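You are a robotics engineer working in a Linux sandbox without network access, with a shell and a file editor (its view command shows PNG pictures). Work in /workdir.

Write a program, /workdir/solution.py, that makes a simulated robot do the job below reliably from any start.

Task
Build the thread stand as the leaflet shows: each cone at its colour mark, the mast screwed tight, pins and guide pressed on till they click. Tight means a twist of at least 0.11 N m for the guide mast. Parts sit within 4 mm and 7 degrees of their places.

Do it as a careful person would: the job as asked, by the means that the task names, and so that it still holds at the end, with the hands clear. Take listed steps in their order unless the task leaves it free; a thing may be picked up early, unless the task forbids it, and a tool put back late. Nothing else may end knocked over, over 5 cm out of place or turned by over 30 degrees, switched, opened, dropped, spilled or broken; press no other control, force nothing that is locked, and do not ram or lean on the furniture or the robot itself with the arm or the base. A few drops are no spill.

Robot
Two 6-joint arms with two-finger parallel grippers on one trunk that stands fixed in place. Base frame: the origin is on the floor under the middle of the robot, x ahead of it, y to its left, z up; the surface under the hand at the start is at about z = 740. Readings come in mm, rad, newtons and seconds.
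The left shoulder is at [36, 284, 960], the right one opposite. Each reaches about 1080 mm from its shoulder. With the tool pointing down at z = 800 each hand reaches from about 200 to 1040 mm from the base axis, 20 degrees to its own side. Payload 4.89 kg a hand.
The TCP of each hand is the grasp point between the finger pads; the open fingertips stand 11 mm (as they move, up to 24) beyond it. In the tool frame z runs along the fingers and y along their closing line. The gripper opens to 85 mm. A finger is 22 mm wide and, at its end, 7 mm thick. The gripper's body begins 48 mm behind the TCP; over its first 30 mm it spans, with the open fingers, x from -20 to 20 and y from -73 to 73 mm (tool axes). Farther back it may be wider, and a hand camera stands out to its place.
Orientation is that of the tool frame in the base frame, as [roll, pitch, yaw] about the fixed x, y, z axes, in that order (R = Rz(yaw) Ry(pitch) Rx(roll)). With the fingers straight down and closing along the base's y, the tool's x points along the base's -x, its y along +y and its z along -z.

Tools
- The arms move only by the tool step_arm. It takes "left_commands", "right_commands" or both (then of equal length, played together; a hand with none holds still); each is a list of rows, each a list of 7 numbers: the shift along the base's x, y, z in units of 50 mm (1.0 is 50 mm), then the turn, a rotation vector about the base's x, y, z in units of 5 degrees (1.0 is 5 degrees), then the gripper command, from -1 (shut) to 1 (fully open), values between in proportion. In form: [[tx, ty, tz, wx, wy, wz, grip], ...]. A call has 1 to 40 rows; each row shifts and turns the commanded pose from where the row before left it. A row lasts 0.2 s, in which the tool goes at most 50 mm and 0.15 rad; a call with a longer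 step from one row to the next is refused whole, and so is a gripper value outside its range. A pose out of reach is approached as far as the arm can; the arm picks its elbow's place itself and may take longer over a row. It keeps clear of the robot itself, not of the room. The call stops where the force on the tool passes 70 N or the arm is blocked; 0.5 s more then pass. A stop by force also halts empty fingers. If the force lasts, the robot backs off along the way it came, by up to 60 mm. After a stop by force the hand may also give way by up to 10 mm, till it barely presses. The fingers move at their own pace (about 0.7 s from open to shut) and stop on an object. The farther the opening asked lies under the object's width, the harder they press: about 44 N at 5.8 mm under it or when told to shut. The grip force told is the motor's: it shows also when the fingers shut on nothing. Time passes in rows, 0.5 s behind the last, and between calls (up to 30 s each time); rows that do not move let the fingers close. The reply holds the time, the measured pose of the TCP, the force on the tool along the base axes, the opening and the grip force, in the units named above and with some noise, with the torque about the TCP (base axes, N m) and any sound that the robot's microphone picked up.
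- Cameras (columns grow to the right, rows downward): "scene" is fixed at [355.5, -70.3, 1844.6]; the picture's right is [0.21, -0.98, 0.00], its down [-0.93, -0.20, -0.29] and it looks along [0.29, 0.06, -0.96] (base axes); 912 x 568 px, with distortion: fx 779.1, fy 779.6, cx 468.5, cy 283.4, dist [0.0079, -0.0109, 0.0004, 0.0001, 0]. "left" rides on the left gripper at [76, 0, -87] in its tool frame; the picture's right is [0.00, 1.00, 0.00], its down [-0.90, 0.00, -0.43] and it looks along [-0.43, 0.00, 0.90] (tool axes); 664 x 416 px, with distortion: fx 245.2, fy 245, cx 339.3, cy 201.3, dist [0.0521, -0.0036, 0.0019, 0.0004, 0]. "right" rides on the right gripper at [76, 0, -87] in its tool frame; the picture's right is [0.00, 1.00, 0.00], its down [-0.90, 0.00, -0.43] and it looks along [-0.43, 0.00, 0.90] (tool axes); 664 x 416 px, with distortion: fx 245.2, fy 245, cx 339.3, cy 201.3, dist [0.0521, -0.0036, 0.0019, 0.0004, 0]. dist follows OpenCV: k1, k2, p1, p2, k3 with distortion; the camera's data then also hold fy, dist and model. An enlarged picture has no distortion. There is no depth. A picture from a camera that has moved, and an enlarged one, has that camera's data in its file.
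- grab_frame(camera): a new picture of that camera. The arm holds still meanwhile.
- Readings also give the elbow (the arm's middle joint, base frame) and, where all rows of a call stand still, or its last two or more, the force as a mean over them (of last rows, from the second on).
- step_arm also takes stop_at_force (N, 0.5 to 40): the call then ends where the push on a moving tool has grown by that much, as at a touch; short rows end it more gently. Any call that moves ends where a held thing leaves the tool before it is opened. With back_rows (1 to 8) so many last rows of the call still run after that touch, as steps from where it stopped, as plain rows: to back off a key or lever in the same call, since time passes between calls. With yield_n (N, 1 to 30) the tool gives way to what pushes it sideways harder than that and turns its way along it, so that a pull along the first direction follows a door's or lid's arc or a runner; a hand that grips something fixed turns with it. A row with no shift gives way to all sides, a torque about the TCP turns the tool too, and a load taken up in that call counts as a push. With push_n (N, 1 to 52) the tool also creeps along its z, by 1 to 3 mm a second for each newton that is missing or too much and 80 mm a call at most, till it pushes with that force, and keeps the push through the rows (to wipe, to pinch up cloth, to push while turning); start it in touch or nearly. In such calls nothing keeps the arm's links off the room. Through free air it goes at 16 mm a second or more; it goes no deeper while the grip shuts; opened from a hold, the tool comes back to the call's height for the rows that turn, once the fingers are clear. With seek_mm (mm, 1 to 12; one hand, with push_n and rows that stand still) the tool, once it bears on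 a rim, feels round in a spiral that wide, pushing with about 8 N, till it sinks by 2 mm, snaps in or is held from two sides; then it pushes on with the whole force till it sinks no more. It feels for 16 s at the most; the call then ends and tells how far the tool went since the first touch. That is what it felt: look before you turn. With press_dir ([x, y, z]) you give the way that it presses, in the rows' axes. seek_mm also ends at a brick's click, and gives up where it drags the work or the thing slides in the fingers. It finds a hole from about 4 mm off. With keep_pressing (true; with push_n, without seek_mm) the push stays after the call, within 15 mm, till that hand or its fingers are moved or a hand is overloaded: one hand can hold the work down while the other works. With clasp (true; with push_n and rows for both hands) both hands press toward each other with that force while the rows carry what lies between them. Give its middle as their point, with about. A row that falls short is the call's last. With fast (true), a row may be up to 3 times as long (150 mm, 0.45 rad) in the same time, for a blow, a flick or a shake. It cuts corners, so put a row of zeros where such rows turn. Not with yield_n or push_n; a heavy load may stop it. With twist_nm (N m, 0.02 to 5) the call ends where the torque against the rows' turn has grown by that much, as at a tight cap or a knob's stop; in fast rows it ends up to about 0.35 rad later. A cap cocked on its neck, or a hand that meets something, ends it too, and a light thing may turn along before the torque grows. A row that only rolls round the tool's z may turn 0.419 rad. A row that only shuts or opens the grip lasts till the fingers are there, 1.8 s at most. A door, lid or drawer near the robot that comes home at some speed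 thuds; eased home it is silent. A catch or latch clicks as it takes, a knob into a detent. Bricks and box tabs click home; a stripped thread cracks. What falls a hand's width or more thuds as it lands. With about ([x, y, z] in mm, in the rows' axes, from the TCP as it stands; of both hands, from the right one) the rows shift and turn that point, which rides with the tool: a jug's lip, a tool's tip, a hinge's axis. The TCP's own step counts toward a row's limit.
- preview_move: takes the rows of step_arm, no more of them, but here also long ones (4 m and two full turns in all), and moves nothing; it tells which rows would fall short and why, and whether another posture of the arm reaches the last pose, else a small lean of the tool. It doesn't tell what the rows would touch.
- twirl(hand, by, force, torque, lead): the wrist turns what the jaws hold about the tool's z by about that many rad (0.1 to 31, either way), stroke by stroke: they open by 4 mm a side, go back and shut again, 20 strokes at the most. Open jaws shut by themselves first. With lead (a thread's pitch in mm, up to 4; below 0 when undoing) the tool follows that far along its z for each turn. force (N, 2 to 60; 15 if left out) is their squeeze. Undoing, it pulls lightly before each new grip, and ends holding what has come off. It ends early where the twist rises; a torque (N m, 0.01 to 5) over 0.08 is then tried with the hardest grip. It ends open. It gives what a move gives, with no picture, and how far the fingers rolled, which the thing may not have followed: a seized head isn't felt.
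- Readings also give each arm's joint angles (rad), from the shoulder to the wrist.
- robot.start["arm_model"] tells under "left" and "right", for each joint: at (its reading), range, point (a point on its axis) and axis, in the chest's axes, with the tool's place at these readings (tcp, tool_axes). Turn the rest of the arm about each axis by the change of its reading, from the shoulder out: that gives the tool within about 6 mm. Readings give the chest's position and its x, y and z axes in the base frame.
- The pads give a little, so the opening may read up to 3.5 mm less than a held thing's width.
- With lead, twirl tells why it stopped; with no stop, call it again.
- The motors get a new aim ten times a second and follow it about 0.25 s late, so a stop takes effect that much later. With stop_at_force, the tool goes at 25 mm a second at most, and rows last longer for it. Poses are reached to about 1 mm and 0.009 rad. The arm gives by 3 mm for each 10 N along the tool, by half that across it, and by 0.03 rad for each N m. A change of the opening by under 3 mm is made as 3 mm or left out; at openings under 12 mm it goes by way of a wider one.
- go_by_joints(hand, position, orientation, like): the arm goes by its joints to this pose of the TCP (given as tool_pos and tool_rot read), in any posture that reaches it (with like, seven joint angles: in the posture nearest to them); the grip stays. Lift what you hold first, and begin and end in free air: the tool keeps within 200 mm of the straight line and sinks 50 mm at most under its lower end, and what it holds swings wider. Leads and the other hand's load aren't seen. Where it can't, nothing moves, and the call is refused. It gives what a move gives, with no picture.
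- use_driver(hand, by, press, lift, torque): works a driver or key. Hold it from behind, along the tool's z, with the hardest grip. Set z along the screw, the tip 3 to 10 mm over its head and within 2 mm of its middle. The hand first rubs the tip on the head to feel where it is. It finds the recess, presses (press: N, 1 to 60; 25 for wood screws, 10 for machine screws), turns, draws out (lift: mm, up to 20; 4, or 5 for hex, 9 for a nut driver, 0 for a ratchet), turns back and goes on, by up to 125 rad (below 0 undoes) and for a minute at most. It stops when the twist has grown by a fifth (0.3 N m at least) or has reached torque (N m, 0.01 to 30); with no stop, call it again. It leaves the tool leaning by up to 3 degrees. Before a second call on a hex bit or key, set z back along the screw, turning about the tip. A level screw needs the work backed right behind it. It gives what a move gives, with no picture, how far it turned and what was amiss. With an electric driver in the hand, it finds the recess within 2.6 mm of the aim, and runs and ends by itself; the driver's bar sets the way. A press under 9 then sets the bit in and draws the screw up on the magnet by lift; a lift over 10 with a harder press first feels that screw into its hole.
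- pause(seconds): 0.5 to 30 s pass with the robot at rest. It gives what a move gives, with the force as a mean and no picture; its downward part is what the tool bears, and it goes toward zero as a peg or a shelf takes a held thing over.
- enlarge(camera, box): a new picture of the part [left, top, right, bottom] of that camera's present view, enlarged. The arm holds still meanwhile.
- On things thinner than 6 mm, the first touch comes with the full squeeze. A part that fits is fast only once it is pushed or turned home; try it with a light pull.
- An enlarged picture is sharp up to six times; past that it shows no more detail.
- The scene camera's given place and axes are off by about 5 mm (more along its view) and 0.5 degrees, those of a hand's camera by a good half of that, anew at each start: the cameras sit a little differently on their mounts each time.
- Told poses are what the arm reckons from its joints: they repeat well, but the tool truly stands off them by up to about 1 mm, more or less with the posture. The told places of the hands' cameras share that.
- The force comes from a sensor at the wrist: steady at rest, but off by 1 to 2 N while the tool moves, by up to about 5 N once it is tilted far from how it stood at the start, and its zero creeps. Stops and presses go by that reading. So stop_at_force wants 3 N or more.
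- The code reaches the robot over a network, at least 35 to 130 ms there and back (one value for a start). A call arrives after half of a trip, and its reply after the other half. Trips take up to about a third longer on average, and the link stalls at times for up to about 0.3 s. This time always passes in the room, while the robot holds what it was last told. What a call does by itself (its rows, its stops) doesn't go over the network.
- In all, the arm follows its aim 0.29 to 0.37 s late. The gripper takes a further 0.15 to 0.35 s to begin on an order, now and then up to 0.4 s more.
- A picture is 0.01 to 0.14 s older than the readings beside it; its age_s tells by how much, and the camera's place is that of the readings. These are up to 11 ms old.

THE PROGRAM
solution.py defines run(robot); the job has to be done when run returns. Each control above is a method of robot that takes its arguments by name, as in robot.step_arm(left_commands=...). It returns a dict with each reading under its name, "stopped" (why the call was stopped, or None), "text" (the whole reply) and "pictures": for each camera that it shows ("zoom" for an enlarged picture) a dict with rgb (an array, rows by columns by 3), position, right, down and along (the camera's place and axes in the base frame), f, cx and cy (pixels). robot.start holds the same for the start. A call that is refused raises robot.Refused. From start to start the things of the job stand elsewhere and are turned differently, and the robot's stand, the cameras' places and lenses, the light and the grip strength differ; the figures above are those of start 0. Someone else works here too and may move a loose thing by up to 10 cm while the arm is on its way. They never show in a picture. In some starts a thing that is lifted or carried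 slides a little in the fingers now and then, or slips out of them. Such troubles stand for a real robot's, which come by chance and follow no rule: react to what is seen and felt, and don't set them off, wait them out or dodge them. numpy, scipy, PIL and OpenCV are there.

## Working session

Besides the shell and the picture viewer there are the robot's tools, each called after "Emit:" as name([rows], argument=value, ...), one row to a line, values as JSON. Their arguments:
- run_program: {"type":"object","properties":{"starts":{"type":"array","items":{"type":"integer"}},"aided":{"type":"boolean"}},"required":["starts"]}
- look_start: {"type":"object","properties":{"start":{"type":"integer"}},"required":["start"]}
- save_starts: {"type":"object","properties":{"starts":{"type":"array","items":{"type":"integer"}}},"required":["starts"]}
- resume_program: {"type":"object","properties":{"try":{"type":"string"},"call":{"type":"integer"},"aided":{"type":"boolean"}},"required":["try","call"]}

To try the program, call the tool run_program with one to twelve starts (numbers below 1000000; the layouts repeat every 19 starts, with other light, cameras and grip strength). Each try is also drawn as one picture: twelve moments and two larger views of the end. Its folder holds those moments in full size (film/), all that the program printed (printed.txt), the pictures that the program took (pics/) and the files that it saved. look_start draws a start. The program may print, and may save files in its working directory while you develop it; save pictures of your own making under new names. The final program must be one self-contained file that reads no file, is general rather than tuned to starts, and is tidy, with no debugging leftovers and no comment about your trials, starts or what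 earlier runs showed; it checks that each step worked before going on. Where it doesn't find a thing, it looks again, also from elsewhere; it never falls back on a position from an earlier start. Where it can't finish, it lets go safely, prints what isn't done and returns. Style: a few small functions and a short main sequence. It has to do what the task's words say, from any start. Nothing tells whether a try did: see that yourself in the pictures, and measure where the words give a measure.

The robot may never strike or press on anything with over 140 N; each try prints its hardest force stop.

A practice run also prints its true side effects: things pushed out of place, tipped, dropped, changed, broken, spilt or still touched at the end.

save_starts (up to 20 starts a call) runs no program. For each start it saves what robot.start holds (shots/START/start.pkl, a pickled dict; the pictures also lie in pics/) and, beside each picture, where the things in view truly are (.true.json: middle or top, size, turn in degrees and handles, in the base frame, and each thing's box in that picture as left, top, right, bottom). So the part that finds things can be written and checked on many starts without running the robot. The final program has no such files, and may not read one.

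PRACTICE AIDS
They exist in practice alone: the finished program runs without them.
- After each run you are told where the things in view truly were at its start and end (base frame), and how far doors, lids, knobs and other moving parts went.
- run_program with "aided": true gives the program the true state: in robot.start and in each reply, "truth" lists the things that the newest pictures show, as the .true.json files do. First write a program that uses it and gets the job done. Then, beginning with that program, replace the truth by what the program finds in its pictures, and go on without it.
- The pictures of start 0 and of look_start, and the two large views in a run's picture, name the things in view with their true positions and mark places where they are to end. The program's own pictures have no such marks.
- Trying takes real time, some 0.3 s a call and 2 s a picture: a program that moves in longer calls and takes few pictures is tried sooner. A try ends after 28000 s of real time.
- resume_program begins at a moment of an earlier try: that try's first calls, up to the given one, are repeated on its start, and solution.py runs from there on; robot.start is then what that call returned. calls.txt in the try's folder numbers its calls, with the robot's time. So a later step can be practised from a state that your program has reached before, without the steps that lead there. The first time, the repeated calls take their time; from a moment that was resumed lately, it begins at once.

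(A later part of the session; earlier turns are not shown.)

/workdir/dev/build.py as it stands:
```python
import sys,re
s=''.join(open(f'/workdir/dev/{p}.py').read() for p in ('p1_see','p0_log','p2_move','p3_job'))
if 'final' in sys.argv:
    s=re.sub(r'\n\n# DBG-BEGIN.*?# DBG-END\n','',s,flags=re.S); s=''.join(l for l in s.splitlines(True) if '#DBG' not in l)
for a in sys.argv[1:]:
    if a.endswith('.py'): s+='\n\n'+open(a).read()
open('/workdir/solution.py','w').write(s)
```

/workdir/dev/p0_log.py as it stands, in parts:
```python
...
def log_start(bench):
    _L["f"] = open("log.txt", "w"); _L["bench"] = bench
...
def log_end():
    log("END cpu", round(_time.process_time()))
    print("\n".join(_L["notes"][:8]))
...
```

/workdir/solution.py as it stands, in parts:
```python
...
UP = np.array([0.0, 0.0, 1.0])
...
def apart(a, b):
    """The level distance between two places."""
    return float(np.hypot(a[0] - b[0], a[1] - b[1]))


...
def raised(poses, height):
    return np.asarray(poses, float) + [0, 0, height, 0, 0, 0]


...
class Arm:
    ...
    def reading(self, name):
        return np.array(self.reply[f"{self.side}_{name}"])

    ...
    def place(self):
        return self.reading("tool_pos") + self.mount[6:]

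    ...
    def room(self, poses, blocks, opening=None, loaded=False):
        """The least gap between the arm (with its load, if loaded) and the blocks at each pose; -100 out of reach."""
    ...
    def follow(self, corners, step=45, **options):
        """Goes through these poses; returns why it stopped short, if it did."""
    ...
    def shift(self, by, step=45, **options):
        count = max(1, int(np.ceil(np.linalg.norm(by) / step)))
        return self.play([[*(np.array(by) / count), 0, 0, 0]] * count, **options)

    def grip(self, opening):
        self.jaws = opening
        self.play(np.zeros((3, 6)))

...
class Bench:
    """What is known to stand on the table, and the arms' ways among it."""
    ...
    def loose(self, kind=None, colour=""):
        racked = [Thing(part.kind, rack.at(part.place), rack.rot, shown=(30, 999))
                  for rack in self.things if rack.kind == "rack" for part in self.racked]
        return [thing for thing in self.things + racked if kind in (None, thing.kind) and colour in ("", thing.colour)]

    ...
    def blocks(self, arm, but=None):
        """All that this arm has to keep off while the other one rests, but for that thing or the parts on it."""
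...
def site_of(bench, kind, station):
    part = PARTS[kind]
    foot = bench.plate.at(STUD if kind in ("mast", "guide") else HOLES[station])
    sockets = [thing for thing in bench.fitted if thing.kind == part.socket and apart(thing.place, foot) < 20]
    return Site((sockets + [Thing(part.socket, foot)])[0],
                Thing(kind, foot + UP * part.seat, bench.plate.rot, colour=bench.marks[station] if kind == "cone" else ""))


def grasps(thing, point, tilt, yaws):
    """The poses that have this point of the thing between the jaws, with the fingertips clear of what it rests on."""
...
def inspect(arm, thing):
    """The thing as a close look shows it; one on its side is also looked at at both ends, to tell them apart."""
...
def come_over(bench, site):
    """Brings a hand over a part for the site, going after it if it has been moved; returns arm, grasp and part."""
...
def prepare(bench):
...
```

```bash
cd /workdir; grep -h -B4 -A1 "TROUBLE the pad is not in the jaws" runs/0{2,3}*/log.txt | cut -c1-260 | tail -120
```

```text
 689.9 plate [(([0.4, 0.3, 0.0]), 0.97), (([0.5, 0.3, 0.0]), 0.97), (([0.4, 0.4, 0.0]), 0.97)]
--
 722.6 seen [693.0 60.6 761.0] [0.3 0.9 0.0] 0.0 0.69
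 727.3 low [-0.0 0.7 0.6 -0.1 -0.1 -0.1] [0.2 -0.4 0.0] 0.18
 731.7 way [0.0  0.0 116.3  0.0  0.0  0.0] [678.5 61.5 901.2  0.0 31.9 -0.2] 1
 740.1 socket [0.3 0.2 0.0] 0.83
 740.1 TROUBLE the pad is not in the jaws
 744.8 plate [(([0.2, 0.4, 0.0]), 0.97), (([0.5, 0.5, 0.0]), 0.97), (([0.5, 0.4, 0.0]), 0.96)]
--
 803.3   postures [0.76]
 803.3 seen [588.0 433.5 740.0] [0.1 0.5 0.0] 0.0 0.76
 807.2 low [0.5 -0.5 0.2 -0.1 -0.1 -0.1] [-0.3 -0.1 0.0] 0.48
 818.3 socket [0.3 0.1 0.0] 0.84
 818.3 TROUBLE the pad is not in the jaws
 823.2 plate [(([0.3, 0.5, 0.0]), 0.97), (([0.5, 0.4, 0.0]), 0.97), (([0.5, 0.4, 0.0]), 0.97)]
--
 838.9 seen [700.0 86.3 761.0] [-0.1 -0.2 0.0] 0.0 0.49
 843.3 low [0.6 -0.0 0.6 0.1 0.0 -0.2] [3.3 1.3 0.0] 0.16
 852.5   reply left thud None [684.2 62.1 900.5  0.0  8.1 -0.3] [1.2 -0.3 -0.3] 41.6 0.2
 852.5 socket [-0.3 -0.2 0.0] 0.72
 852.5 TROUBLE the pad is not in the jaws
 856.0 END cpu 73
--
 462.1 seen [607.6 407.5 740.0] [0.1 -0.3 0.0] 0.0 0.69
 466.1 low [-0.1 -0.1 0.3 -0.1 0.1 -0.1] [0.0 -0.0 0.0] 0.5
 479.5   reply left thud None [730.1 -167.1 898.8  30.3  0.1  -0.1] [-0.1 0.1 0.4] 41.2 0.0
 479.5 socket [0.8 0.5 0.0] 0.54
 479.5 TROUBLE the pad is not in the jaws
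 484.9 plate [(([0.3, 0.3, 0.0]), 0.9), (([0.3, 0.1, 0.0]), 0.91), (([0.3, 0.1, 0.0]), 0.9)]
--
 539.0 seen [700.9 -311.7 740.0] [3.9 -0.2 0.0] -0.0 0.64
 543.0 low [0.7 -0.8 -0.1 0.2 0.1 0.3] [-0.1 0.0 0.0] 0.51
 553.2   reply right thud None [736.5 -180.9 898.2  -0.3  0.0  0.2] [0.0 0.1 -0.5] 41.6 0.2
 553.2 socket [0.2 -0.2 0.0] 0.6
 553.2 TROUBLE the pad is not in the jaws
 558.1 plate [(([-0.0, 0.2, 0.0]), 0.91), (([0.3, 0.2, 0.0]), 0.91), (([0.5, 0.2, 0.0]), 0.91)]
--
 761.7 seen [563.4 -298.6 740.0] [0.7 0.0 0.0] -0.0 0.68
 765.8   truth pad [-0.3 0.5 0.9] tilt 0 yaw 113.0
 765.8 low [0.2 -0.3 0.6 -0.0 -0.4 0.1] [0.0 -0.2 0.0] 0.6
 770.0   reply right None stopped in row 3 (right hand): the held thing left the tool; the commanded pose is now the measured one [563.2 -298.6 795.0  -0.0  -0.3  0.1] [0.6 -0.5 -0.4] 48.0 1.5
 770.9 PAD 39 TROUBLE the pad is not in the jaws
 774.7 grasp pad right [563.4 -298.6 764.7  0.0  0.0  0.0] 40
--
 264.9 seen [697.7 247.3 740.0] [1.2 0.8 0.0] 0.0 0.79
 268.8 low [0.3 -0.8 -0.5 -0.2 -0.1 0.0] [0.3 0.2 0.0] 0.6
 271.5   reply left None stopped in row 3 (left hand): the held thing left the tool; the commanded pose is now the measured one [698.1 246.3 763.7  0.3  0.3  0.3] [0.4 -0.3 0.5] 41.2 7.0
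 272.6   reply left None stopped in row 3 (left hand): the held thing left the tool; the commanded pose is now the measured one [697.7 246.2 791.2  0.3  0.4  0.3] [-0.2 0.3 0.0] 41.2 0.1
 273.5 TROUBLE the pad is not in the jaws
 279.1 plate [(([0.1, 0.0, 0.0]), 0.97), (([0.1, -0.1, 0.0]), 0.97), (([-0.0, -0.2, 0.0]), 0.97)]
--
 310.1   postures [0.8]
 310.1 seen [778.1 338.8 740.0] [1.6 1.3 0.0] 0.0 0.8
 314.0 low [0.3 -0.3 -0.2 0.3 -0.1 0.1] [-0.0 0.3 0.0] 0.62
 320.2   reply left None stopped in row 5 (left hand): the held thing left the tool; the commanded pose is now the measured one [764.9 284.4 852.1 -0.2  0.2 -0.0] [-0.2 0.0 -0.2] 40.9 0.1
 320.2 TROUBLE the pad is not in the jaws
 326.2 plate [(([0.1, -0.1, 0.0]), 0.97), (([0.1, -0.3, 0.0]), 0.97), (([0.2, -0.4, 0.0]), 0.97)]
--
 238.0 seen [801.0 -91.0 740.0] [1.7 0.8 0.0] 0.0 0.77
 242.1 low [0.6 -0.2 -0.1 -0.0 0.3 -0.1] [0.3 -0.2 0.0] 0.67
 245.0   reply left None stopped in row 3 (left hand): the held thing left the tool; the commanded pose is now the measured one [801.5 -91.2 763.9  0.1  0.4 -0.1] [0.3 -0.4 0.2] 44.4 9.5
 246.6   reply left None stopped in row 3 (left hand): the held thing left the tool; the commanded pose is now the measured one [801.2 -91.1 793.6  0.1  0.4 -0.1] [0.0 -0.3 0.1] 41.6 0.1
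 247.5 TROUBLE the pad is not in the jaws
 253.4 plate [(([0.4, 0.4, 0.0]), 0.95), (([0.4, 0.4, 0.0]), 0.95), (([0.3, 0.4, 0.0]), 0.97)]
--
 444.2 seen [541.5 546.9 740.0] [-0.5 2.7 0.0] 0.0 0.74
 448.6 low [0.6 0.2 0.5 0.1 -0.1 0.0] [0.0 -0.2 0.0] 0.58
 451.1   reply left None stopped in row 3 (left hand): the held thing left the tool; the commanded pose is now the measured one [541.9 546.9 764.6  0.1 -0.1  0.0] [0.4 0.1 0.4] 42.5 4.0
 452.3   reply left None stopped in row 3 (left hand): the held thing left the tool; the commanded pose is now the measured one [541.3 546.8 793.5  0.1 -0.2  0.0] [0.1 0.0 -0.2] 41.4 0.2
 453.3 TROUBLE the pad is not in the jaws
 461.4 plate [(([0.6, 0.5, 0.0]), 0.95), (([0.7, 0.5, 0.0]), 0.95), (([0.7, 0.3, 0.0]), 0.95)]
--
 466.8 seen [541.8 548.2 740.0] [0.3 1.3 0.0] 0.0 0.76
 471.0 low [-0.1 -0.9 -0.2 0.3 0.1 0.2] [-0.1 -0.1 0.0] 0.61
 473.9   reply left None stopped in row 3 (left hand): the held thing left the tool; the commanded pose is now the measured one [541.7 547.3 764.2  0.3  0.1  0.2] [0.5 0.1 0.2] 42.9 3.8
 475.4   reply left None stopped in row 3 (left hand): the held thing left the tool; the commanded pose is now the measured one [541.8 547.4 794.2  0.3  0.2  0.3] [0.7 0.2 -0.1] 40.3 0.0
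 476.4 TROUBLE the pad is not in the jaws
 484.6 plate [(([0.2, 0.5, 0.0]), 0.95), (([0.2, 0.5, 0.0]), 0.95), (([0.2, 0.3, 0.0]), 0.95)]
--
 256.4 seen [668.3 104.9 740.0] [-1.8 -1.8 0.0] 0.0 0.83
 260.5 low [-0.2 -0.2 -0.5 -0.1 0.2 -0.3] [-0.2 0.2 0.0] 0.69
 263.3   reply left None stopped in row 3 (left hand): the held thing left the tool; the commanded pose is now the measured one [668.0 104.7 764.0 59.9  0.2 -0.3] [-0.2 0.0 0.7] 45.6 12.0
 265.5   reply left None stopped in row 3 (left hand): the held thing left the tool; the commanded pose is now the measured one [667.8 104.7 793.9 59.9  0.3 -0.5] [-0.1 0.1 0.0] 40.8 0.2
 266.5 TROUBLE the pad is not in the jaws
 272.9 plate [(([0.2, 0.0, 0.0]), 0.96), (([0.3, -0.1, 0.0]), 0.96), (([0.3, -0.1, 0.0]), 0.96)]
--
 262.8   truth pad [0.3 -1.7 1.5] tilt 0 yaw 24.0
 262.8 low [0.6 -0.3 -0.3 -0.3 -0.2 -0.0] [0.2 0.0 0.0] 0.49
 265.7   reply left None stopped in row 3 (left hand): the held thing left the tool; the commanded pose is now the measured one [575.0 87.1 763.7 -0.3 -0.2 -0.0] [-0.4 -0.1 0.6] 42.8 3.0
 267.0   reply left None stopped in row 3 (left hand): the held thing left the tool; the commanded pose is now the measured one [574.6 87.1 793.6 -0.3 -0.1 -0.0] [-0.5 0.1 0.4] 51.2 0.1
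 267.9 TROUBLE the pad is not in the jaws
 273.4 plate [(([0.6, 0.3, 0.0]), 0.93), (([0.6, 0.2, 0.0]), 0.94), (([0.5, 0.0, 0.0]), 0.94)]
--
 261.0 seen [521.6 -3.0 740.0] [-0.3 0.2 0.0] 0.0 0.67
 265.3   truth pad [-1.2 0.1 1.2] tilt 0 yaw -44.0
 265.3 low [0.2 0.5 -0.3 -0.0 -0.0 0.3] [-0.1 0.4 0.0] 0.45
 273.7 DROPPED pad [683.1 -41.6 895.3] None
 273.7 TROUBLE the pad is not in the jaws
 277.9 plate [(([-0.8, -2.7, 0.0]), 0.15), (([0.6, 0.3, 0.0]), 0.92), (([0.6, 0.1, 0.0]), 0.91)]
--
 514.2 seen [606.2 409.6 740.0] [-0.8 0.1 0.0] 0.0 0.71
 518.5   truth pad [1.4 -1.8 1.8] tilt 0 yaw 158.0
 518.5 low [0.4 0.1 -0.8 0.1 0.1 -0.0] [0.3 -0.1 0.0] 0.55
 528.7   reply left None stopped in row 22 (left hand): the held thing left the tool; the commanded pose is now the measured one [638.7 35.4 920.0  6.7  0.0  0.0] [-0.8 0.3 -0.5] 40.8 0.1
 528.7 TROUBLE the pad is not in the jaws
 534.0 plate [(([0.0, 0.3, 0.0]), 0.92), (([-0.0, 0.3, 0.0]), 0.94), (([-0.1, 0.4, 0.0]), 0.94)]
--
 359.3 seen [587.6 417.1 740.0] [-1.2 2.7 0.0] 0.0 0.8
 363.3   truth pad [-0.1 -1.7 0.2] tilt 0 yaw 96.0
 363.3 low [-0.1 0.3 -0.5 0.1 0.0 -0.2] [0.1 -0.1 0.0] 0.59
 372.1   reply left thud stopped in row 20 (left hand): the held thing left the tool; the commanded pose is now the measured one [687.1 109.0 907.1  0.2 -0.1 -0.0] [1.1 -0.4 0.6] 41.2 0.1
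 372.1 TROUBLE the pad is not in the jaws
 376.2 plate [(([0.6, 1.0, 0.0]), 0.97), (([0.6, 1.1, 0.0]), 0.98), (([0.5, 1.1, 0.0]), 0.98)]
--
 439.9 held [-0.7 1.3 0.7][-0.1 -0.4 0.0] 0.70 | [-0.2 1.3 0.0][-0.1 -1.1 -0.0] 0.70 | 
 441.9   reply left None stopped in row 3 (left hand): the held thing left the tool; the commanded pose is now the measured one [658.7 107.7 879.8  0.1 -1.1 -0.1] [1.1 -0.4 0.5] 41.2 0.1
 441.9   aimed [0.0 0.0 3.3]
 444.4 tap (0, 0) [0.1 -0.2 -4.3] [0.9 -1.0 0.4]
 444.4 TROUBLE the pad is not in the jaws
 449.1 plate [(([0.4, 1.0, 0.0]), 0.97), (([0.3, 1.0, 0.0]), 0.97), (([0.3, 1.0, 0.0]), 0.98)]
```

```bash
cd /workdir; for f in runs/0{15,19,26,27,28}*/log.txt; do awk -v f=$f '/ seen /{s=$0} / low /{l=$0; n=NR} /left the tool/{ if (NR-n<=2 && k=="pad") print f, s, "|", l, "|", substr($0,length($0)-75)} /==/{ k=($0 ~ /pad/)?"pad":"" }' $f; done | cut -c1-290; echo; grep -c "grasp pad" runs/0{26,27,28}*/log.txt | awk -F: '{s+=$2} END{print s}'
cat > dev/x10.py <<'EOF'
def run(robot):
    global choose
    bench = Bench(robot); log_start(bench)
    prepare(bench)
    site = site_of(bench, "pad", 1)
    target = max(bench.loose("pad"), key=lambda t: t.place[1]).place.copy()
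    choose = lambda bench, site, near: min(bench.loose("pad"), key=lambda t: apart(t.place, target))
    def note(arm): return (round(float(arm.reading("opening")), 1), round(float(arm.reading("grip_force")), 1), "LEFT" if arm.reply["stopped"] else "")
    def true(arm, thing):
        r = arm.robot.enlarge(camera=arm.side, box=[222, 150, 458, 298])
        c = [t for t in r.get("truth") or [] if "felt pad" in t["name"]]
        t = min(c, key=lambda t: np.linalg.norm(t["centre"] - arm.place), default=None)
        return (np.array(t["centre"]) + arm.mount[6:] - arm.place, t["tilt"], t["yaw"]) if t else None
    try:
        arm, pose0, thing = come_over(bench, site)
        for n, (yaw, dz) in enumerate([(0, 0), (0, 0), (0, -1), (0, 1), (8, 0), (16, 0), (24, 0), (32, 0), (40, 0), (-8, 0), (-16, 0), (0, 0), (0, 2), (0, -1)]):
            if bench.time > 300: break
            thing = inspect(arm, thing)
            if thing.score < 0.3 or thing.lying: log("lost"); break
            pose = grasps(thing, UP * 4.5, pose0[4], [pose0[3] + yaw])[0] + [0, 0, dz, 0, 0, 0]
            if arm.room(pose, bench.blocks(arm, thing), 72)[0] < 2: continue
            arm.follow([raised(pose, 55), pose], step=8, stop_at_force=8)
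            low = arm.pose.copy(); t0 = true(arm, thing)
            arm.grip(41); a = note(arm); t1 = true(arm, thing)
            arm.shift(UP * 30, step=10); b = note(arm); t2 = true(arm, thing)
            log("PAD", n, low, t0, "| shut", a, t1, "| up", b, t2)
            arm.shift(UP * (low[2] + 1 - arm.place[2]), step=10)
            arm.grip(72); arm.shift(UP * 55, step=25)
    except Trouble as t:
        log("TROUBLE", t)
    log_end()
EOF
cd dev && python3 build.py x10.py && python3 -c "import ast;ast.parse(open('/workdir/solution.py').read())"
```

```text
runs/015_start10/log.txt  238.6 seen [571.2 77.7 740.0] [-0.4 1.2 0.0] [0.0 0.0 0.0] 0.79 |  241.5 low [0.2 -0.1 0.5 0.1 0.0 -0.2] [0.6 -0.1 0.0] 0.6 | w the measured one [571.4 77.6 764.3 -14.9  0.0 -0.2] [0.1 0.3 0.3] 47.7 0.8
runs/015_start10/log.txt  323.5 seen [817.6 486.2 740.0] [-0.4 1.2 0.0] [0.0 0.0 0.0] 0.86 |  326.6 low [0.3 -0.3 0.2 0.3 -0.1 0.0] [0.4 0.3 0.0] 0.69 |  the measured one [817.9 486.1 764.9 -29.7 -0.1  0.1] [0.1 0.3 0.3] 46.8 0.9
runs/015_start11/log.txt  234.7 seen [686.5 165.9 740.0] [0.3 -1.5 0.0] [0.0 0.0 0.0] 0.81 |  237.7 low [-0.2 -0.2 -0.8 -0.1 -0.0 -0.1] [-0.1 -0.1 0.0] 0.64 | w the measured one [686.3 165.8 763.7 29.9 -0.0 -0.1] [0.3 0.9 0.0] 46.9 0.1
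runs/015_start14/log.txt  255.6 seen [674.0 314.4 740.0] [1.9 1.2 0.0] [0.0 0.0 0.0] 0.78 |  258.4 low [-0.3 0.0 -0.2 -0.3 -0.3 -0.3] [-0.2 0.2 0.0] 0.61 | w the measured one [697.7 169.9 919.9 -0.2 -0.3  0.1] [0.6 0.4 0.1] 44.5 0.2
runs/015_start16/log.txt  234.4 seen [540.1 64.0 740.0] [3.3 -1.6 0.0] [0.0 0.0 0.0] 0.71 |  237.3 low [0.5 0.3 0.6 0.0 -0.1 -0.0] [0.1 0.6 0.0] 0.52 | the measured one [540.2 64.2 794.6 -15.0 -0.1 -0.1] [-0.2 0.0 -0.6] 45.2 3.5
runs/015_start16/log.txt  282.7 seen [575.6 392.6 740.0] [-1.2 1.3 0.0] [0.0 0.0 0.0] 0.71 |  285.6 low [0.2 -0.5 -0.2 -0.1 -0.1 0.3] [0.0 0.2 0.0] 0.57 |  the measured one [575.8 392.1 764.3 -0.1 -0.1  0.2] [-0.3 0.3 0.4] 45.2 1.9
runs/015_start7/log.txt  257.0 seen [481.7 82.2 740.0] [0.8 -0.8 0.0] [0.0 0.0 0.0] 0.68 |  259.8 low [0.1 -0.7 0.6 0.2 -0.0 0.2] [0.6 0.1 0.0] 0.54 |  the measured one [481.4 82.2 764.6  0.2 -0.0  0.1] [0.8 -0.4 -0.2] 44.4 1.4
runs/015_start7/log.txt  282.2 seen [759.8 374.5 740.0] [0.4 0.1 0.0] [0.0 0.0 0.0] 0.77 |  285.2 low [0.4 -0.5 0.5 -0.2 -0.1 0.3] [0.5 -0.3 0.0] 0.61 | he measured one [760.3 374.1 764.0 -30.2  0.4  0.1] [0.9 -0.3 -0.4] 47.6 1.2
runs/015_start8/log.txt  279.6 seen [635.7 420.5 740.0] [4.7 -0.5 0.0] [0.0 0.0 0.0] 0.71 |  282.3 low [0.2 0.4 -0.3 -0.2 -0.0 0.0] [0.0 0.2 0.0] 0.54 | the measured one [636.0 420.7 763.7 -0.2 -0.0  0.0] [-0.2 0.9 -0.1] 45.2 4.3
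runs/015_start9/log.txt  271.4 seen [619.2 59.5 740.0] [-0.1 -2.3 0.0] [0.0 0.0 0.0] 0.75 |  274.1 low [0.4 -0.3 0.6 0.2 -0.0 0.1] [0.3 0.2 0.0] 0.63 | the measured one [619.4 58.9 789.2  0.2  0.1  0.1] [-0.7 -0.1 -0.1] 44.5 1.9
runs/015_start9/log.txt  295.9 seen [638.3 362.5 740.0] [-0.5 2.2 0.0] [0.0 0.0 0.0] 0.73 |  298.7 low [0.3 -0.1 -0.6 -0.3 -0.2 -0.0] [0.2 -0.0 0.0] 0.52 | the measured one [633.1 362.6 795.4 -0.3 15.9 -0.0] [-0.3 0.0 -0.8] 45.2 0.0
runs/019_start214/log.txt  238.3 seen [429.3 38.0 740.0] [0.8 0.5 0.0] 0.0 0.64 |  241.4 low [0.1 0.1 -0.0 -0.2 -0.2 -0.0] [-0.1 0.4 0.0] 0.56 |  the measured one [429.2 38.0 764.6  0.2 -0.1  0.3] [-0.2 0.0 -0.2] 42.5 3.4
runs/019_start214/log.txt  238.3 seen [429.3 38.0 740.0] [0.8 0.5 0.0] 0.0 0.64 |  241.4 low [0.1 0.1 -0.0 -0.2 -0.2 -0.0] [-0.1 0.4 0.0] 0.56 | w the measured one [428.9 37.9 794.0  0.2 -0.0  0.3] [0.3 0.1 -0.9] 41.6 0.0
runs/026_start240/log.txt  264.9 seen [697.7 247.3 740.0] [1.2 0.8 0.0] 0.0 0.79 |  268.8 low [0.3 -0.8 -0.5 -0.2 -0.1 0.0] [0.3 0.2 0.0] 0.6 |  the measured one [698.1 246.3 763.7  0.3  0.3  0.3] [0.4 -0.3 0.5] 41.2 7.0
runs/026_start240/log.txt  264.9 seen [697.7 247.3 740.0] [1.2 0.8 0.0] 0.0 0.79 |  268.8 low [0.3 -0.8 -0.5 -0.2 -0.1 0.0] [0.3 0.2 0.0] 0.6 |  the measured one [697.7 246.2 791.2  0.3  0.4  0.3] [-0.2 0.3 0.0] 41.2 0.1
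runs/026_start240/log.txt  281.7 seen [697.6 247.3 740.0] [-0.1 -0.0 0.0] 0.0 0.79 |  285.7 low [-0.2 -0.1 0.1 -0.1 -0.0 -0.1] [0.2 0.2 0.0] 0.6 |  the measured one [697.4 247.2 764.3 -0.1 -0.0  0.0] [0.5 -0.1 0.1] 42.3 4.0
runs/026_start240/log.txt  310.1 seen [778.1 338.8 740.0] [1.6 1.3 0.0] 0.0 0.8 |  314.0 low [0.3 -0.3 -0.2 0.3 -0.1 0.1] [-0.0 0.3 0.0] 0.62 | the measured one [764.9 284.4 852.1 -0.2  0.2 -0.0] [-0.2 0.0 -0.2] 40.9 0.1
runs/027_start247/log.txt  238.0 seen [801.0 -91.0 740.0] [1.7 0.8 0.0] 0.0 0.77 |  242.1 low [0.6 -0.2 -0.1 -0.0 0.3 -0.1] [0.3 -0.2 0.0] 0.67 |  the measured one [801.5 -91.2 763.9  0.1  0.4 -0.1] [0.3 -0.4 0.2] 44.4 9.5
runs/027_start247/log.txt  238.0 seen [801.0 -91.0 740.0] [1.7 0.8 0.0] 0.0 0.77 |  242.1 low [0.6 -0.2 -0.1 -0.0 0.3 -0.1] [0.3 -0.2 0.0] 0.67 |  the measured one [801.2 -91.1 793.6  0.1  0.4 -0.1] [0.0 -0.3 0.1] 41.6 0.1
runs/027_start248/log.txt  302.0 seen [612.2 378.3 740.0] [2.4 0.7 0.0] 0.0 0.69 |  306.1 low [-0.3 -0.6 -0.5 0.1 -0.1 0.2] [0.5 -0.2 0.0] 0.5 | w the measured one [611.8 377.7 763.5  0.1 -0.2 -0.3] [0.3 0.3 0.0] 42.8 5.2
runs/027_start250/log.txt  239.7 seen [501.2 25.1 740.0] [-0.0 -0.5 0.0] 0.0 0.62 |  244.4 low [0.4 -0.4 0.4 0.0 0.0 -0.0] [0.3 0.2 0.0] 0.52 | the measured one [501.5 24.8 764.7 -14.9 -0.0 -0.0] [-0.8 0.7 -0.2] 41.2 3.3
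runs/027_start250/log.txt  268.9 seen [645.8 299.8 740.0] [-1.1 -0.9 0.0] 0.0 0.69 |  273.1 low [0.5 -0.5 -0.3 -0.1 0.2 -0.1] [0.1 0.1 0.0] 0.5 |  the measured one [646.3 299.7 764.5 -0.2  0.2 -0.1] [-0.5 0.9 0.8] 42.8 5.7
runs/027_start252/log.txt  444.2 seen [541.5 546.9 740.0] [-0.5 2.7 0.0] 0.0 0.74 |  448.6 low [0.6 0.2 0.5 0.1 -0.1 0.0] [0.0 -0.2 0.0] 0.58 | w the measured one [541.9 546.9 764.6  0.1 -0.1  0.0] [0.4 0.1 0.4] 42.5 4.0
runs/027_start252/log.txt  444.2 seen [541.5 546.9 740.0] [-0.5 2.7 0.0] 0.0 0.74 |  448.6 low [0.6 0.2 0.5 0.1 -0.1 0.0] [0.0 -0.2 0.0] 0.58 |  the measured one [541.3 546.8 793.5  0.1 -0.2  0.0] [0.1 0.0 -0.2] 41.4 0.2
runs/027_start252/log.txt  466.8 seen [541.8 548.2 740.0] [0.3 1.3 0.0] 0.0 0.76 |  471.0 low [-0.1 -0.9 -0.2 0.3 0.1 0.2] [-0.1 -0.1 0.0] 0.61 | w the measured one [541.7 547.3 764.2  0.3  0.1  0.2] [0.5 0.1 0.2] 42.9 3.8
runs/027_start252/log.txt  466.8 seen [541.8 548.2 740.0] [0.3 1.3 0.0] 0.0 0.76 |  471.0 low [-0.1 -0.9 -0.2 0.3 0.1 0.2] [-0.1 -0.1 0.0] 0.61 |  the measured one [541.8 547.4 794.2  0.3  0.2  0.3] [0.7 0.2 -0.1] 40.3 0.0
runs/027_start255/log.txt  256.4 seen [668.3 104.9 740.0] [-1.8 -1.8 0.0] 0.0 0.83 |  260.5 low [-0.2 -0.2 -0.5 -0.1 0.2 -0.3] [-0.2 0.2 0.0] 0.69 | the measured one [668.0 104.7 764.0 59.9  0.2 -0.3] [-0.2 0.0 0.7] 45.6 12.0
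runs/027_start255/log.txt  256.4 seen [668.3 104.9 740.0] [-1.8 -1.8 0.0] 0.0 0.83 |  260.5 low [-0.2 -0.2 -0.5 -0.1 0.2 -0.3] [-0.2 0.2 0.0] 0.69 |  the measured one [667.8 104.7 793.9 59.9  0.3 -0.5] [-0.1 0.1 0.0] 40.8 0.2
runs/028_start324/log.txt  258.4 seen [574.5 87.5 740.0] [-0.8 -0.8 0.0] 0.0 0.69 |  262.8 low [0.6 -0.3 -0.3 -0.3 -0.2 -0.0] [0.2 0.0 0.0] 0.49 |  the measured one [575.0 87.1 763.7 -0.3 -0.2 -0.0] [-0.4 -0.1 0.6] 42.8 3.0
runs/028_start324/log.txt  258.4 seen [574.5 87.5 740.0] [-0.8 -0.8 0.0] 0.0 0.69 |  262.8 low [0.6 -0.3 -0.3 -0.3 -0.2 -0.0] [0.2 0.0 0.0] 0.49 | w the measured one [574.6 87.1 793.6 -0.3 -0.1 -0.0] [-0.5 0.1 0.4] 51.2 0.1
runs/028_start327/log.txt  514.2 seen [606.2 409.6 740.0] [-0.8 0.1 0.0] 0.0 0.71 |  518.5 low [0.4 0.1 -0.8 0.1 0.1 -0.0] [0.3 -0.1 0.0] 0.55 |  the measured one [638.7 35.4 920.0  6.7  0.0  0.0] [-0.8 0.3 -0.5] 40.8 0.1
runs/028_start328/log.txt  529.6 seen [444.7 150.7 740.0] [1.2 -0.8 0.0] 0.0 0.78 |  533.6 low [0.4 -0.2 0.5 0.0 -0.2 0.1] [0.1 0.2 0.0] 0.66 | w the measured one [445.1 150.5 764.2  0.0 -0.1  0.0] [1.0 0.6 0.7] 42.2 6.3
runs/028_start329/log.txt  359.3 seen [587.6 417.1 740.0] [-1.2 2.7 0.0] 0.0 0.8 |  363.3 low [-0.1 0.3 -0.5 0.1 0.0 -0.2] [0.1 -0.1 0.0] 0.59 |  the measured one [687.1 109.0 907.1  0.2 -0.1 -0.0] [1.1 -0.4 0.6] 41.2 0.1

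92
```

Emit:
run_program(starts=[407,240,247,252,255,324], aided=true)

```text
start 407: the program ran to its end; ended at 234 s after 181 calls; force stops 1, the hardest at 70 N; side effects: none; picture: runs/033_start407/film.png
truly, at the start (base frame, mm): spool dish middle [730.0, 297.0, 745.0], turned -46.0 degrees; felt pad middle [631.0, 286.0, 744.0], turned -82.0 degrees; cone holder middle [842.0, -134.0, 760.0], turned -7.0 degrees; yellow thread cone middle [788.0, -424.0, 795.0], turned 93.0 degrees; spool dish middle [865.0, -57.0, 745.0], turned 164.0 degrees; felt pad middle [638.0, 419.0, 744.0], turned 133.0 degrees; cone holder middle [714.0, -330.0, 760.0], turned -77.0 degrees; red thread cone middle [878.0, -476.0, 795.0], turned 91.0 degrees; spool dish middle [854.0, 396.0, 745.0], turned -59.0 degrees; felt pad middle [668.0, 107.0, 744.0], turned 86.0 degrees; cone holder middle [882.0, -209.0, 760.0], turned 98.0 degrees; blue thread cone middle [856.0, -292.0, 795.0], turned -102.0 degrees; spool pin middle [827.0, 256.0, 798.0], turned -88.0 degrees; spool pin middle [829.0, 208.0, 798.0], turned -88.0 degrees; spool pin middle [831.0, 160.0, 798.0], turned -88.0 degrees; guide mast middle [833.0, 106.0, 841.0], turned -88.0 degrees
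truly, at the end (base frame, mm): spool dish middle [730.0, 297.0, 745.0], turned -46.0 degrees; felt pad middle [631.0, 286.0, 744.0], turned -82.0 degrees; cone holder middle [842.0, -134.0, 760.0], turned -7.0 degrees; yellow thread cone middle [788.0, -424.0, 795.0], turned 93.0 degrees; spool dish middle [865.0, -57.0, 745.0], turned 164.0 degrees; felt pad middle [635.0, 430.0, 744.0], turned 142.0 degrees; cone holder middle [714.0, -330.0, 760.0], turned -77.0 degrees; red thread cone middle [878.0, -476.0, 795.0], turned 91.0 degrees; spool dish middle [854.0, 396.0, 745.0], turned -59.0 degrees; felt pad middle [668.0, 107.0, 744.0], turned 86.0 degrees; cone holder middle [882.0, -209.0, 760.0], turned 98.0 degrees; blue thread cone middle [856.0, -292.0, 795.0], turned -102.0 degrees; spool pin middle [827.0, 256.0, 798.0], turned -88.0 degrees; spool pin middle [829.0, 208.0, 798.0], turned -88.0 degrees; spool pin middle [831.0, 160.0, 798.0], turned -88.0 degrees; guide mast middle [833.0, 106.0, 841.0], turned -88.0 degrees

start 240: the program ran to its end; ended at 239 s after 180 calls; force stops 0; side effects: none; picture: runs/033_start240/film.png
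truly, at the start (base frame, mm): spool dish middle [662.0, 38.0, 745.0], turned 96.0 degrees; felt pad middle [643.0, 127.0, 744.0], turned -90.0 degrees; cone holder middle [648.0, -89.0, 760.0], turned -21.0 degrees; yellow thread cone middle [843.0, -239.0, 795.0], turned 16.0 degrees; spool dish middle [681.0, 342.0, 745.0], turned -117.0 degrees; felt pad middle [699.0, 247.0, 744.0], turned -32.0 degrees; cone holder middle [1045.0, -254.0, 760.0], turned -121.0 degrees; red thread cone middle [841.0, -383.0, 795.0], turned 168.0 degrees; spool dish middle [825.0, 523.0, 745.0], turned 77.0 degrees; felt pad middle [779.0, 338.0, 744.0], turned 92.0 degrees; cone holder middle [929.0, -383.0, 760.0], turned -58.0 degrees; blue thread cone middle [947.0, -150.0, 795.0], turned -29.0 degrees; spool pin middle [938.0, 442.0, 798.0], turned -81.0 degrees; spool pin middle [946.0, 394.0, 798.0], turned -81.0 degrees; spool pin middle [953.0, 347.0, 798.0], turned -81.0 degrees; guide mast middle [961.0, 294.0, 841.0], turned -81.0 degrees
truly, at the end (base frame, mm): spool dish middle [662.0, 38.0, 745.0], turned 96.0 degrees; felt pad middle [643.0, 127.0, 744.0], turned -90.0 degrees; cone holder middle [648.0, -89.0, 760.0], turned -21.0 degrees; yellow thread cone middle [843.0, -239.0, 795.0], turned 16.0 degrees; spool dish middle [681.0, 342.0, 745.0], turned -117.0 degrees; felt pad middle [699.0, 247.0, 744.0], turned -32.0 degrees; cone holder middle [1045.0, -254.0, 760.0], turned -121.0 degrees; red thread cone middle [841.0, -383.0, 795.0], turned 168.0 degrees; spool dish middle [825.0, 523.0, 745.0], turned 77.0 degrees; felt pad middle [780.0, 346.0, 744.0], turned 109.0 degrees; cone holder middle [929.0, -383.0, 760.0], turned -58.0 degrees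; blue thread cone middle [947.0, -150.0, 795.0], turned -29.0 degrees; spool pin middle [938.0, 442.0, 798.0], turned -81.0 degrees; spool pin middle [946.0, 394.0, 798.0], turned -81.0 degrees; spool pin middle [953.0, 347.0, 798.0], turned -81.0 degrees; guide mast middle [961.0, 294.0, 841.0], turned -81.0 degrees

start 247: the program ran to its end; ended at 234 s after 181 calls; force stops 0; side effects: none; picture: runs/033_start247/film.png
truly, at the start (base frame, mm): spool dish middle [577.0, 143.0, 745.0], turned -148.0 degrees; felt pad middle [806.0, -91.0, 744.0], turned 76.0 degrees; cone holder middle [634.0, -332.0, 760.0], turned -92.0 degrees; yellow thread cone middle [730.0, -286.0, 795.0], turned -30.0 degrees; spool dish middle [519.0, 32.0, 745.0], turned -31.0 degrees; felt pad middle [560.0, 271.0, 744.0], turned -52.0 degrees; cone holder middle [776.0, -545.0, 760.0], turned -90.0 degrees; red thread cone middle [744.0, -380.0, 795.0], turned -16.0 degrees; spool dish middle [856.0, 284.0, 745.0], turned -34.0 degrees; felt pad middle [729.0, 307.0, 744.0], turned -164.0 degrees; cone holder middle [881.0, -425.0, 760.0], turned 4.0 degrees; blue thread cone middle [822.0, -240.0, 795.0], turned 87.0 degrees; spool pin middle [810.0, 182.0, 798.0], turned -89.0 degrees; spool pin middle [811.0, 134.0, 798.0], turned -89.0 degrees; spool pin middle [812.0, 86.0, 798.0], turned -89.0 degrees; guide mast middle [813.0, 32.0, 841.0], turned -89.0 degrees
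truly, at the end (base frame, mm): spool dish middle [577.0, 143.0, 745.0], turned -148.0 degrees; felt pad middle [806.0, -91.0, 744.0], turned 76.0 degrees; cone holder middle [634.0, -332.0, 760.0], turned -92.0 degrees; yellow thread cone middle [730.0, -286.0, 795.0], turned -30.0 degrees; spool dish middle [519.0, 32.0, 745.0], turned -31.0 degrees; felt pad middle [560.0, 271.0, 744.0], turned -52.0 degrees; cone holder middle [776.0, -545.0, 760.0], turned -90.0 degrees; red thread cone middle [744.0, -380.0, 795.0], turned -16.0 degrees; spool dish middle [856.0, 284.0, 745.0], turned -34.0 degrees; felt pad middle [730.0, 316.0, 744.0], turned -172.0 degrees; cone holder middle [881.0, -425.0, 760.0], turned 4.0 degrees; blue thread cone middle [822.0, -240.0, 795.0], turned 87.0 degrees; spool pin middle [810.0, 182.0, 798.0], turned -89.0 degrees; spool pin middle [811.0, 134.0, 798.0], turned -89.0 degrees; spool pin middle [812.0, 86.0, 798.0], turned -89.0 degrees; guide mast middle [813.0, 32.0, 841.0], turned -89.0 degrees

start 252: the program ran to its end; ended at 255 s after 181 calls; force stops 0; side effects: none; picture: runs/033_start252/film.png
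truly, at the start (base frame, mm): spool dish middle [476.0, -100.0, 745.0], turned -35.0 degrees; felt pad middle [431.0, 37.0, 744.0], turned 164.0 degrees; cone holder middle [758.0, -219.0, 760.0], turned -32.0 degrees; yellow thread cone middle [696.0, -300.0, 795.0], turned -5.0 degrees; spool dish middle [454.0, 321.0, 745.0], turned 147.0 degrees; felt pad middle [458.0, 154.0, 744.0], turned 0.0 degrees; cone holder middle [698.0, -381.0, 760.0], turned 134.0 degrees; red thread cone middle [750.0, -501.0, 795.0], turned 30.0 degrees; spool dish middle [658.0, 498.0, 745.0], turned -13.0 degrees; felt pad middle [549.0, 543.0, 744.0], turned -20.0 degrees; cone holder middle [882.0, -375.0, 760.0], turned -33.0 degrees; blue thread cone middle [871.0, -246.0, 795.0], turned 19.0 degrees; spool pin middle [751.0, 351.0, 798.0], turned -100.0 degrees; spool pin middle [743.0, 303.0, 798.0], turned -100.0 degrees; spool pin middle [734.0, 256.0, 798.0], turned -100.0 degrees; guide mast middle [725.0, 203.0, 841.0], turned -100.0 degrees
truly, at the end (base frame, mm): spool dish middle [476.0, -100.0, 745.0], turned -35.0 degrees; felt pad middle [431.0, 37.0, 744.0], turned 164.0 degrees; cone holder middle [758.0, -219.0, 760.0], turned -32.0 degrees; yellow thread cone middle [696.0, -300.0, 795.0], turned -5.0 degrees; spool dish middle [454.0, 321.0, 745.0], turned 147.0 degrees; felt pad middle [458.0, 154.0, 744.0], turned 0.0 degrees; cone holder middle [698.0, -381.0, 760.0], turned 134.0 degrees; red thread cone middle [750.0, -501.0, 795.0], turned 30.0 degrees; spool dish middle [658.0, 498.0, 745.0], turned -13.0 degrees; felt pad middle [546.0, 546.0, 744.0], turned 5.0 degrees; cone holder middle [882.0, -375.0, 760.0], turned -33.0 degrees;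 blue thread cone middle [871.0, -246.0, 795.0], turned 19.0 degrees; spool pin middle [751.0, 351.0, 798.0], turned -100.0 degrees; spool pin middle [743.0, 303.0, 798.0], turned -100.0 degrees; spool pin middle [734.0, 256.0, 798.0], turned -100.0 degrees; guide mast middle [725.0, 203.0, 841.0], turned -100.0 degrees

start 255: the program ran to its end; ended at 238 s after 181 calls; force stops 0; side effects: none; picture: runs/033_start255/film.png
truly, at the start (base frame, mm): spool dish middle [730.0, 297.0, 745.0], turned -46.0 degrees; felt pad middle [631.0, 286.0, 744.0], turned -82.0 degrees; cone holder middle [842.0, -134.0, 760.0], turned -7.0 degrees; yellow thread cone middle [788.0, -424.0, 795.0], turned 93.0 degrees; spool dish middle [865.0, -57.0, 745.0], turned 164.0 degrees; felt pad middle [638.0, 419.0, 744.0], turned 133.0 degrees; cone holder middle [714.0, -330.0, 760.0], turned -77.0 degrees; red thread cone middle [878.0, -476.0, 795.0], turned 91.0 degrees; spool dish middle [854.0, 396.0, 745.0], turned -59.0 degrees; felt pad middle [668.0, 107.0, 744.0], turned 86.0 degrees; cone holder middle [882.0, -209.0, 760.0], turned 98.0 degrees; blue thread cone middle [856.0, -292.0, 795.0], turned -102.0 degrees; spool pin middle [827.0, 256.0, 798.0], turned -88.0 degrees; spool pin middle [829.0, 208.0, 798.0], turned -88.0 degrees; spool pin middle [831.0, 160.0, 798.0], turned -88.0 degrees; guide mast middle [833.0, 106.0, 841.0], turned -88.0 degrees
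truly, at the end (base frame, mm): spool dish middle [730.0, 297.0, 745.0], turned -46.0 degrees; felt pad middle [631.0, 286.0, 744.0], turned -82.0 degrees; cone holder middle [842.0, -134.0, 760.0], turned -7.0 degrees; yellow thread cone middle [788.0, -424.0, 795.0], turned 93.0 degrees; spool dish middle [865.0, -57.0, 745.0], turned 164.0 degrees; felt pad middle [637.0, 427.0, 744.0], turned 142.0 degrees; cone holder middle [714.0, -330.0, 760.0], turned -77.0 degrees; red thread cone middle [878.0, -476.0, 795.0], turned 91.0 degrees; spool dish middle [854.0, 396.0, 745.0], turned -59.0 degrees; felt pad middle [668.0, 107.0, 744.0], turned 86.0 degrees; cone holder middle [882.0, -209.0, 760.0], turned 98.0 degrees; blue thread cone middle [856.0, -292.0, 795.0], turned -102.0 degrees; spool pin middle [827.0, 256.0, 798.0], turned -88.0 degrees; spool pin middle [829.0, 208.0, 798.0], turned -88.0 degrees; spool pin middle [831.0, 160.0, 798.0], turned -88.0 degrees; guide mast middle [833.0, 106.0, 841.0], turned -88.0 degrees

start 324: the program ran to its end; ended at 248 s after 181 calls; force stops 0; side effects: none; picture: runs/033_start324/film.png
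truly, at the start (base frame, mm): spool dish middle [705.0, 187.0, 745.0], turned 102.0 degrees; felt pad middle [575.0, 86.0, 744.0], turned 24.0 degrees; cone holder middle [617.0, -61.0, 760.0], turned -12.0 degrees; yellow thread cone middle [901.0, -340.0, 795.0], turned 127.0 degrees; spool dish middle [934.0, 27.0, 745.0], turned 8.0 degrees; felt pad middle [612.0, 269.0, 744.0], turned 126.0 degrees; cone holder middle [916.0, -69.0, 760.0], turned 64.0 degrees; red thread cone middle [993.0, -486.0, 795.0], turned -176.0 degrees; spool dish middle [753.0, 442.0, 745.0], turned 62.0 degrees; felt pad middle [616.0, 378.0, 744.0], turned -9.0 degrees; cone holder middle [774.0, -383.0, 760.0], turned 176.0 degrees; blue thread cone middle [645.0, -228.0, 795.0], turned -103.0 degrees; spool pin middle [804.0, 310.0, 798.0], turned -59.0 degrees; spool pin middle [829.0, 268.0, 798.0], turned -59.0 degrees; spool pin middle [853.0, 227.0, 798.0], turned -59.0 degrees; guide mast middle [881.0, 181.0, 841.0], turned -59.0 degrees
truly, at the end (base frame, mm): spool dish middle [705.0, 187.0, 745.0], turned 102.0 degrees; felt pad middle [575.0, 86.0, 744.0], turned 24.0 degrees; cone holder middle [617.0, -61.0, 760.0], turned -12.0 degrees; yellow thread cone middle [901.0, -340.0, 795.0], turned 127.0 degrees; spool dish middle [934.0, 27.0, 745.0], turned 8.0 degrees; felt pad middle [612.0, 269.0, 744.0], turned 126.0 degrees; cone holder middle [916.0, -69.0, 760.0], turned 64.0 degrees; red thread cone middle [993.0, -486.0, 795.0], turned -176.0 degrees; spool dish middle [753.0, 442.0, 745.0], turned 62.0 degrees; felt pad middle [617.0, 395.0, 744.0], turned 8.0 degrees; cone holder middle [774.0, -383.0, 760.0], turned 176.0 degrees; blue thread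 cone middle [645.0, -228.0, 795.0], turned -103.0 degrees; spool pin middle [804.0, 310.0, 798.0], turned -59.0 degrees; spool pin middle [829.0, 268.0, 798.0], turned -59.0 degrees; spool pin middle [853.0, 227.0, 798.0], turned -59.0 degrees; guide mast middle [881.0, 181.0, 841.0], turned -59.0 degrees
```

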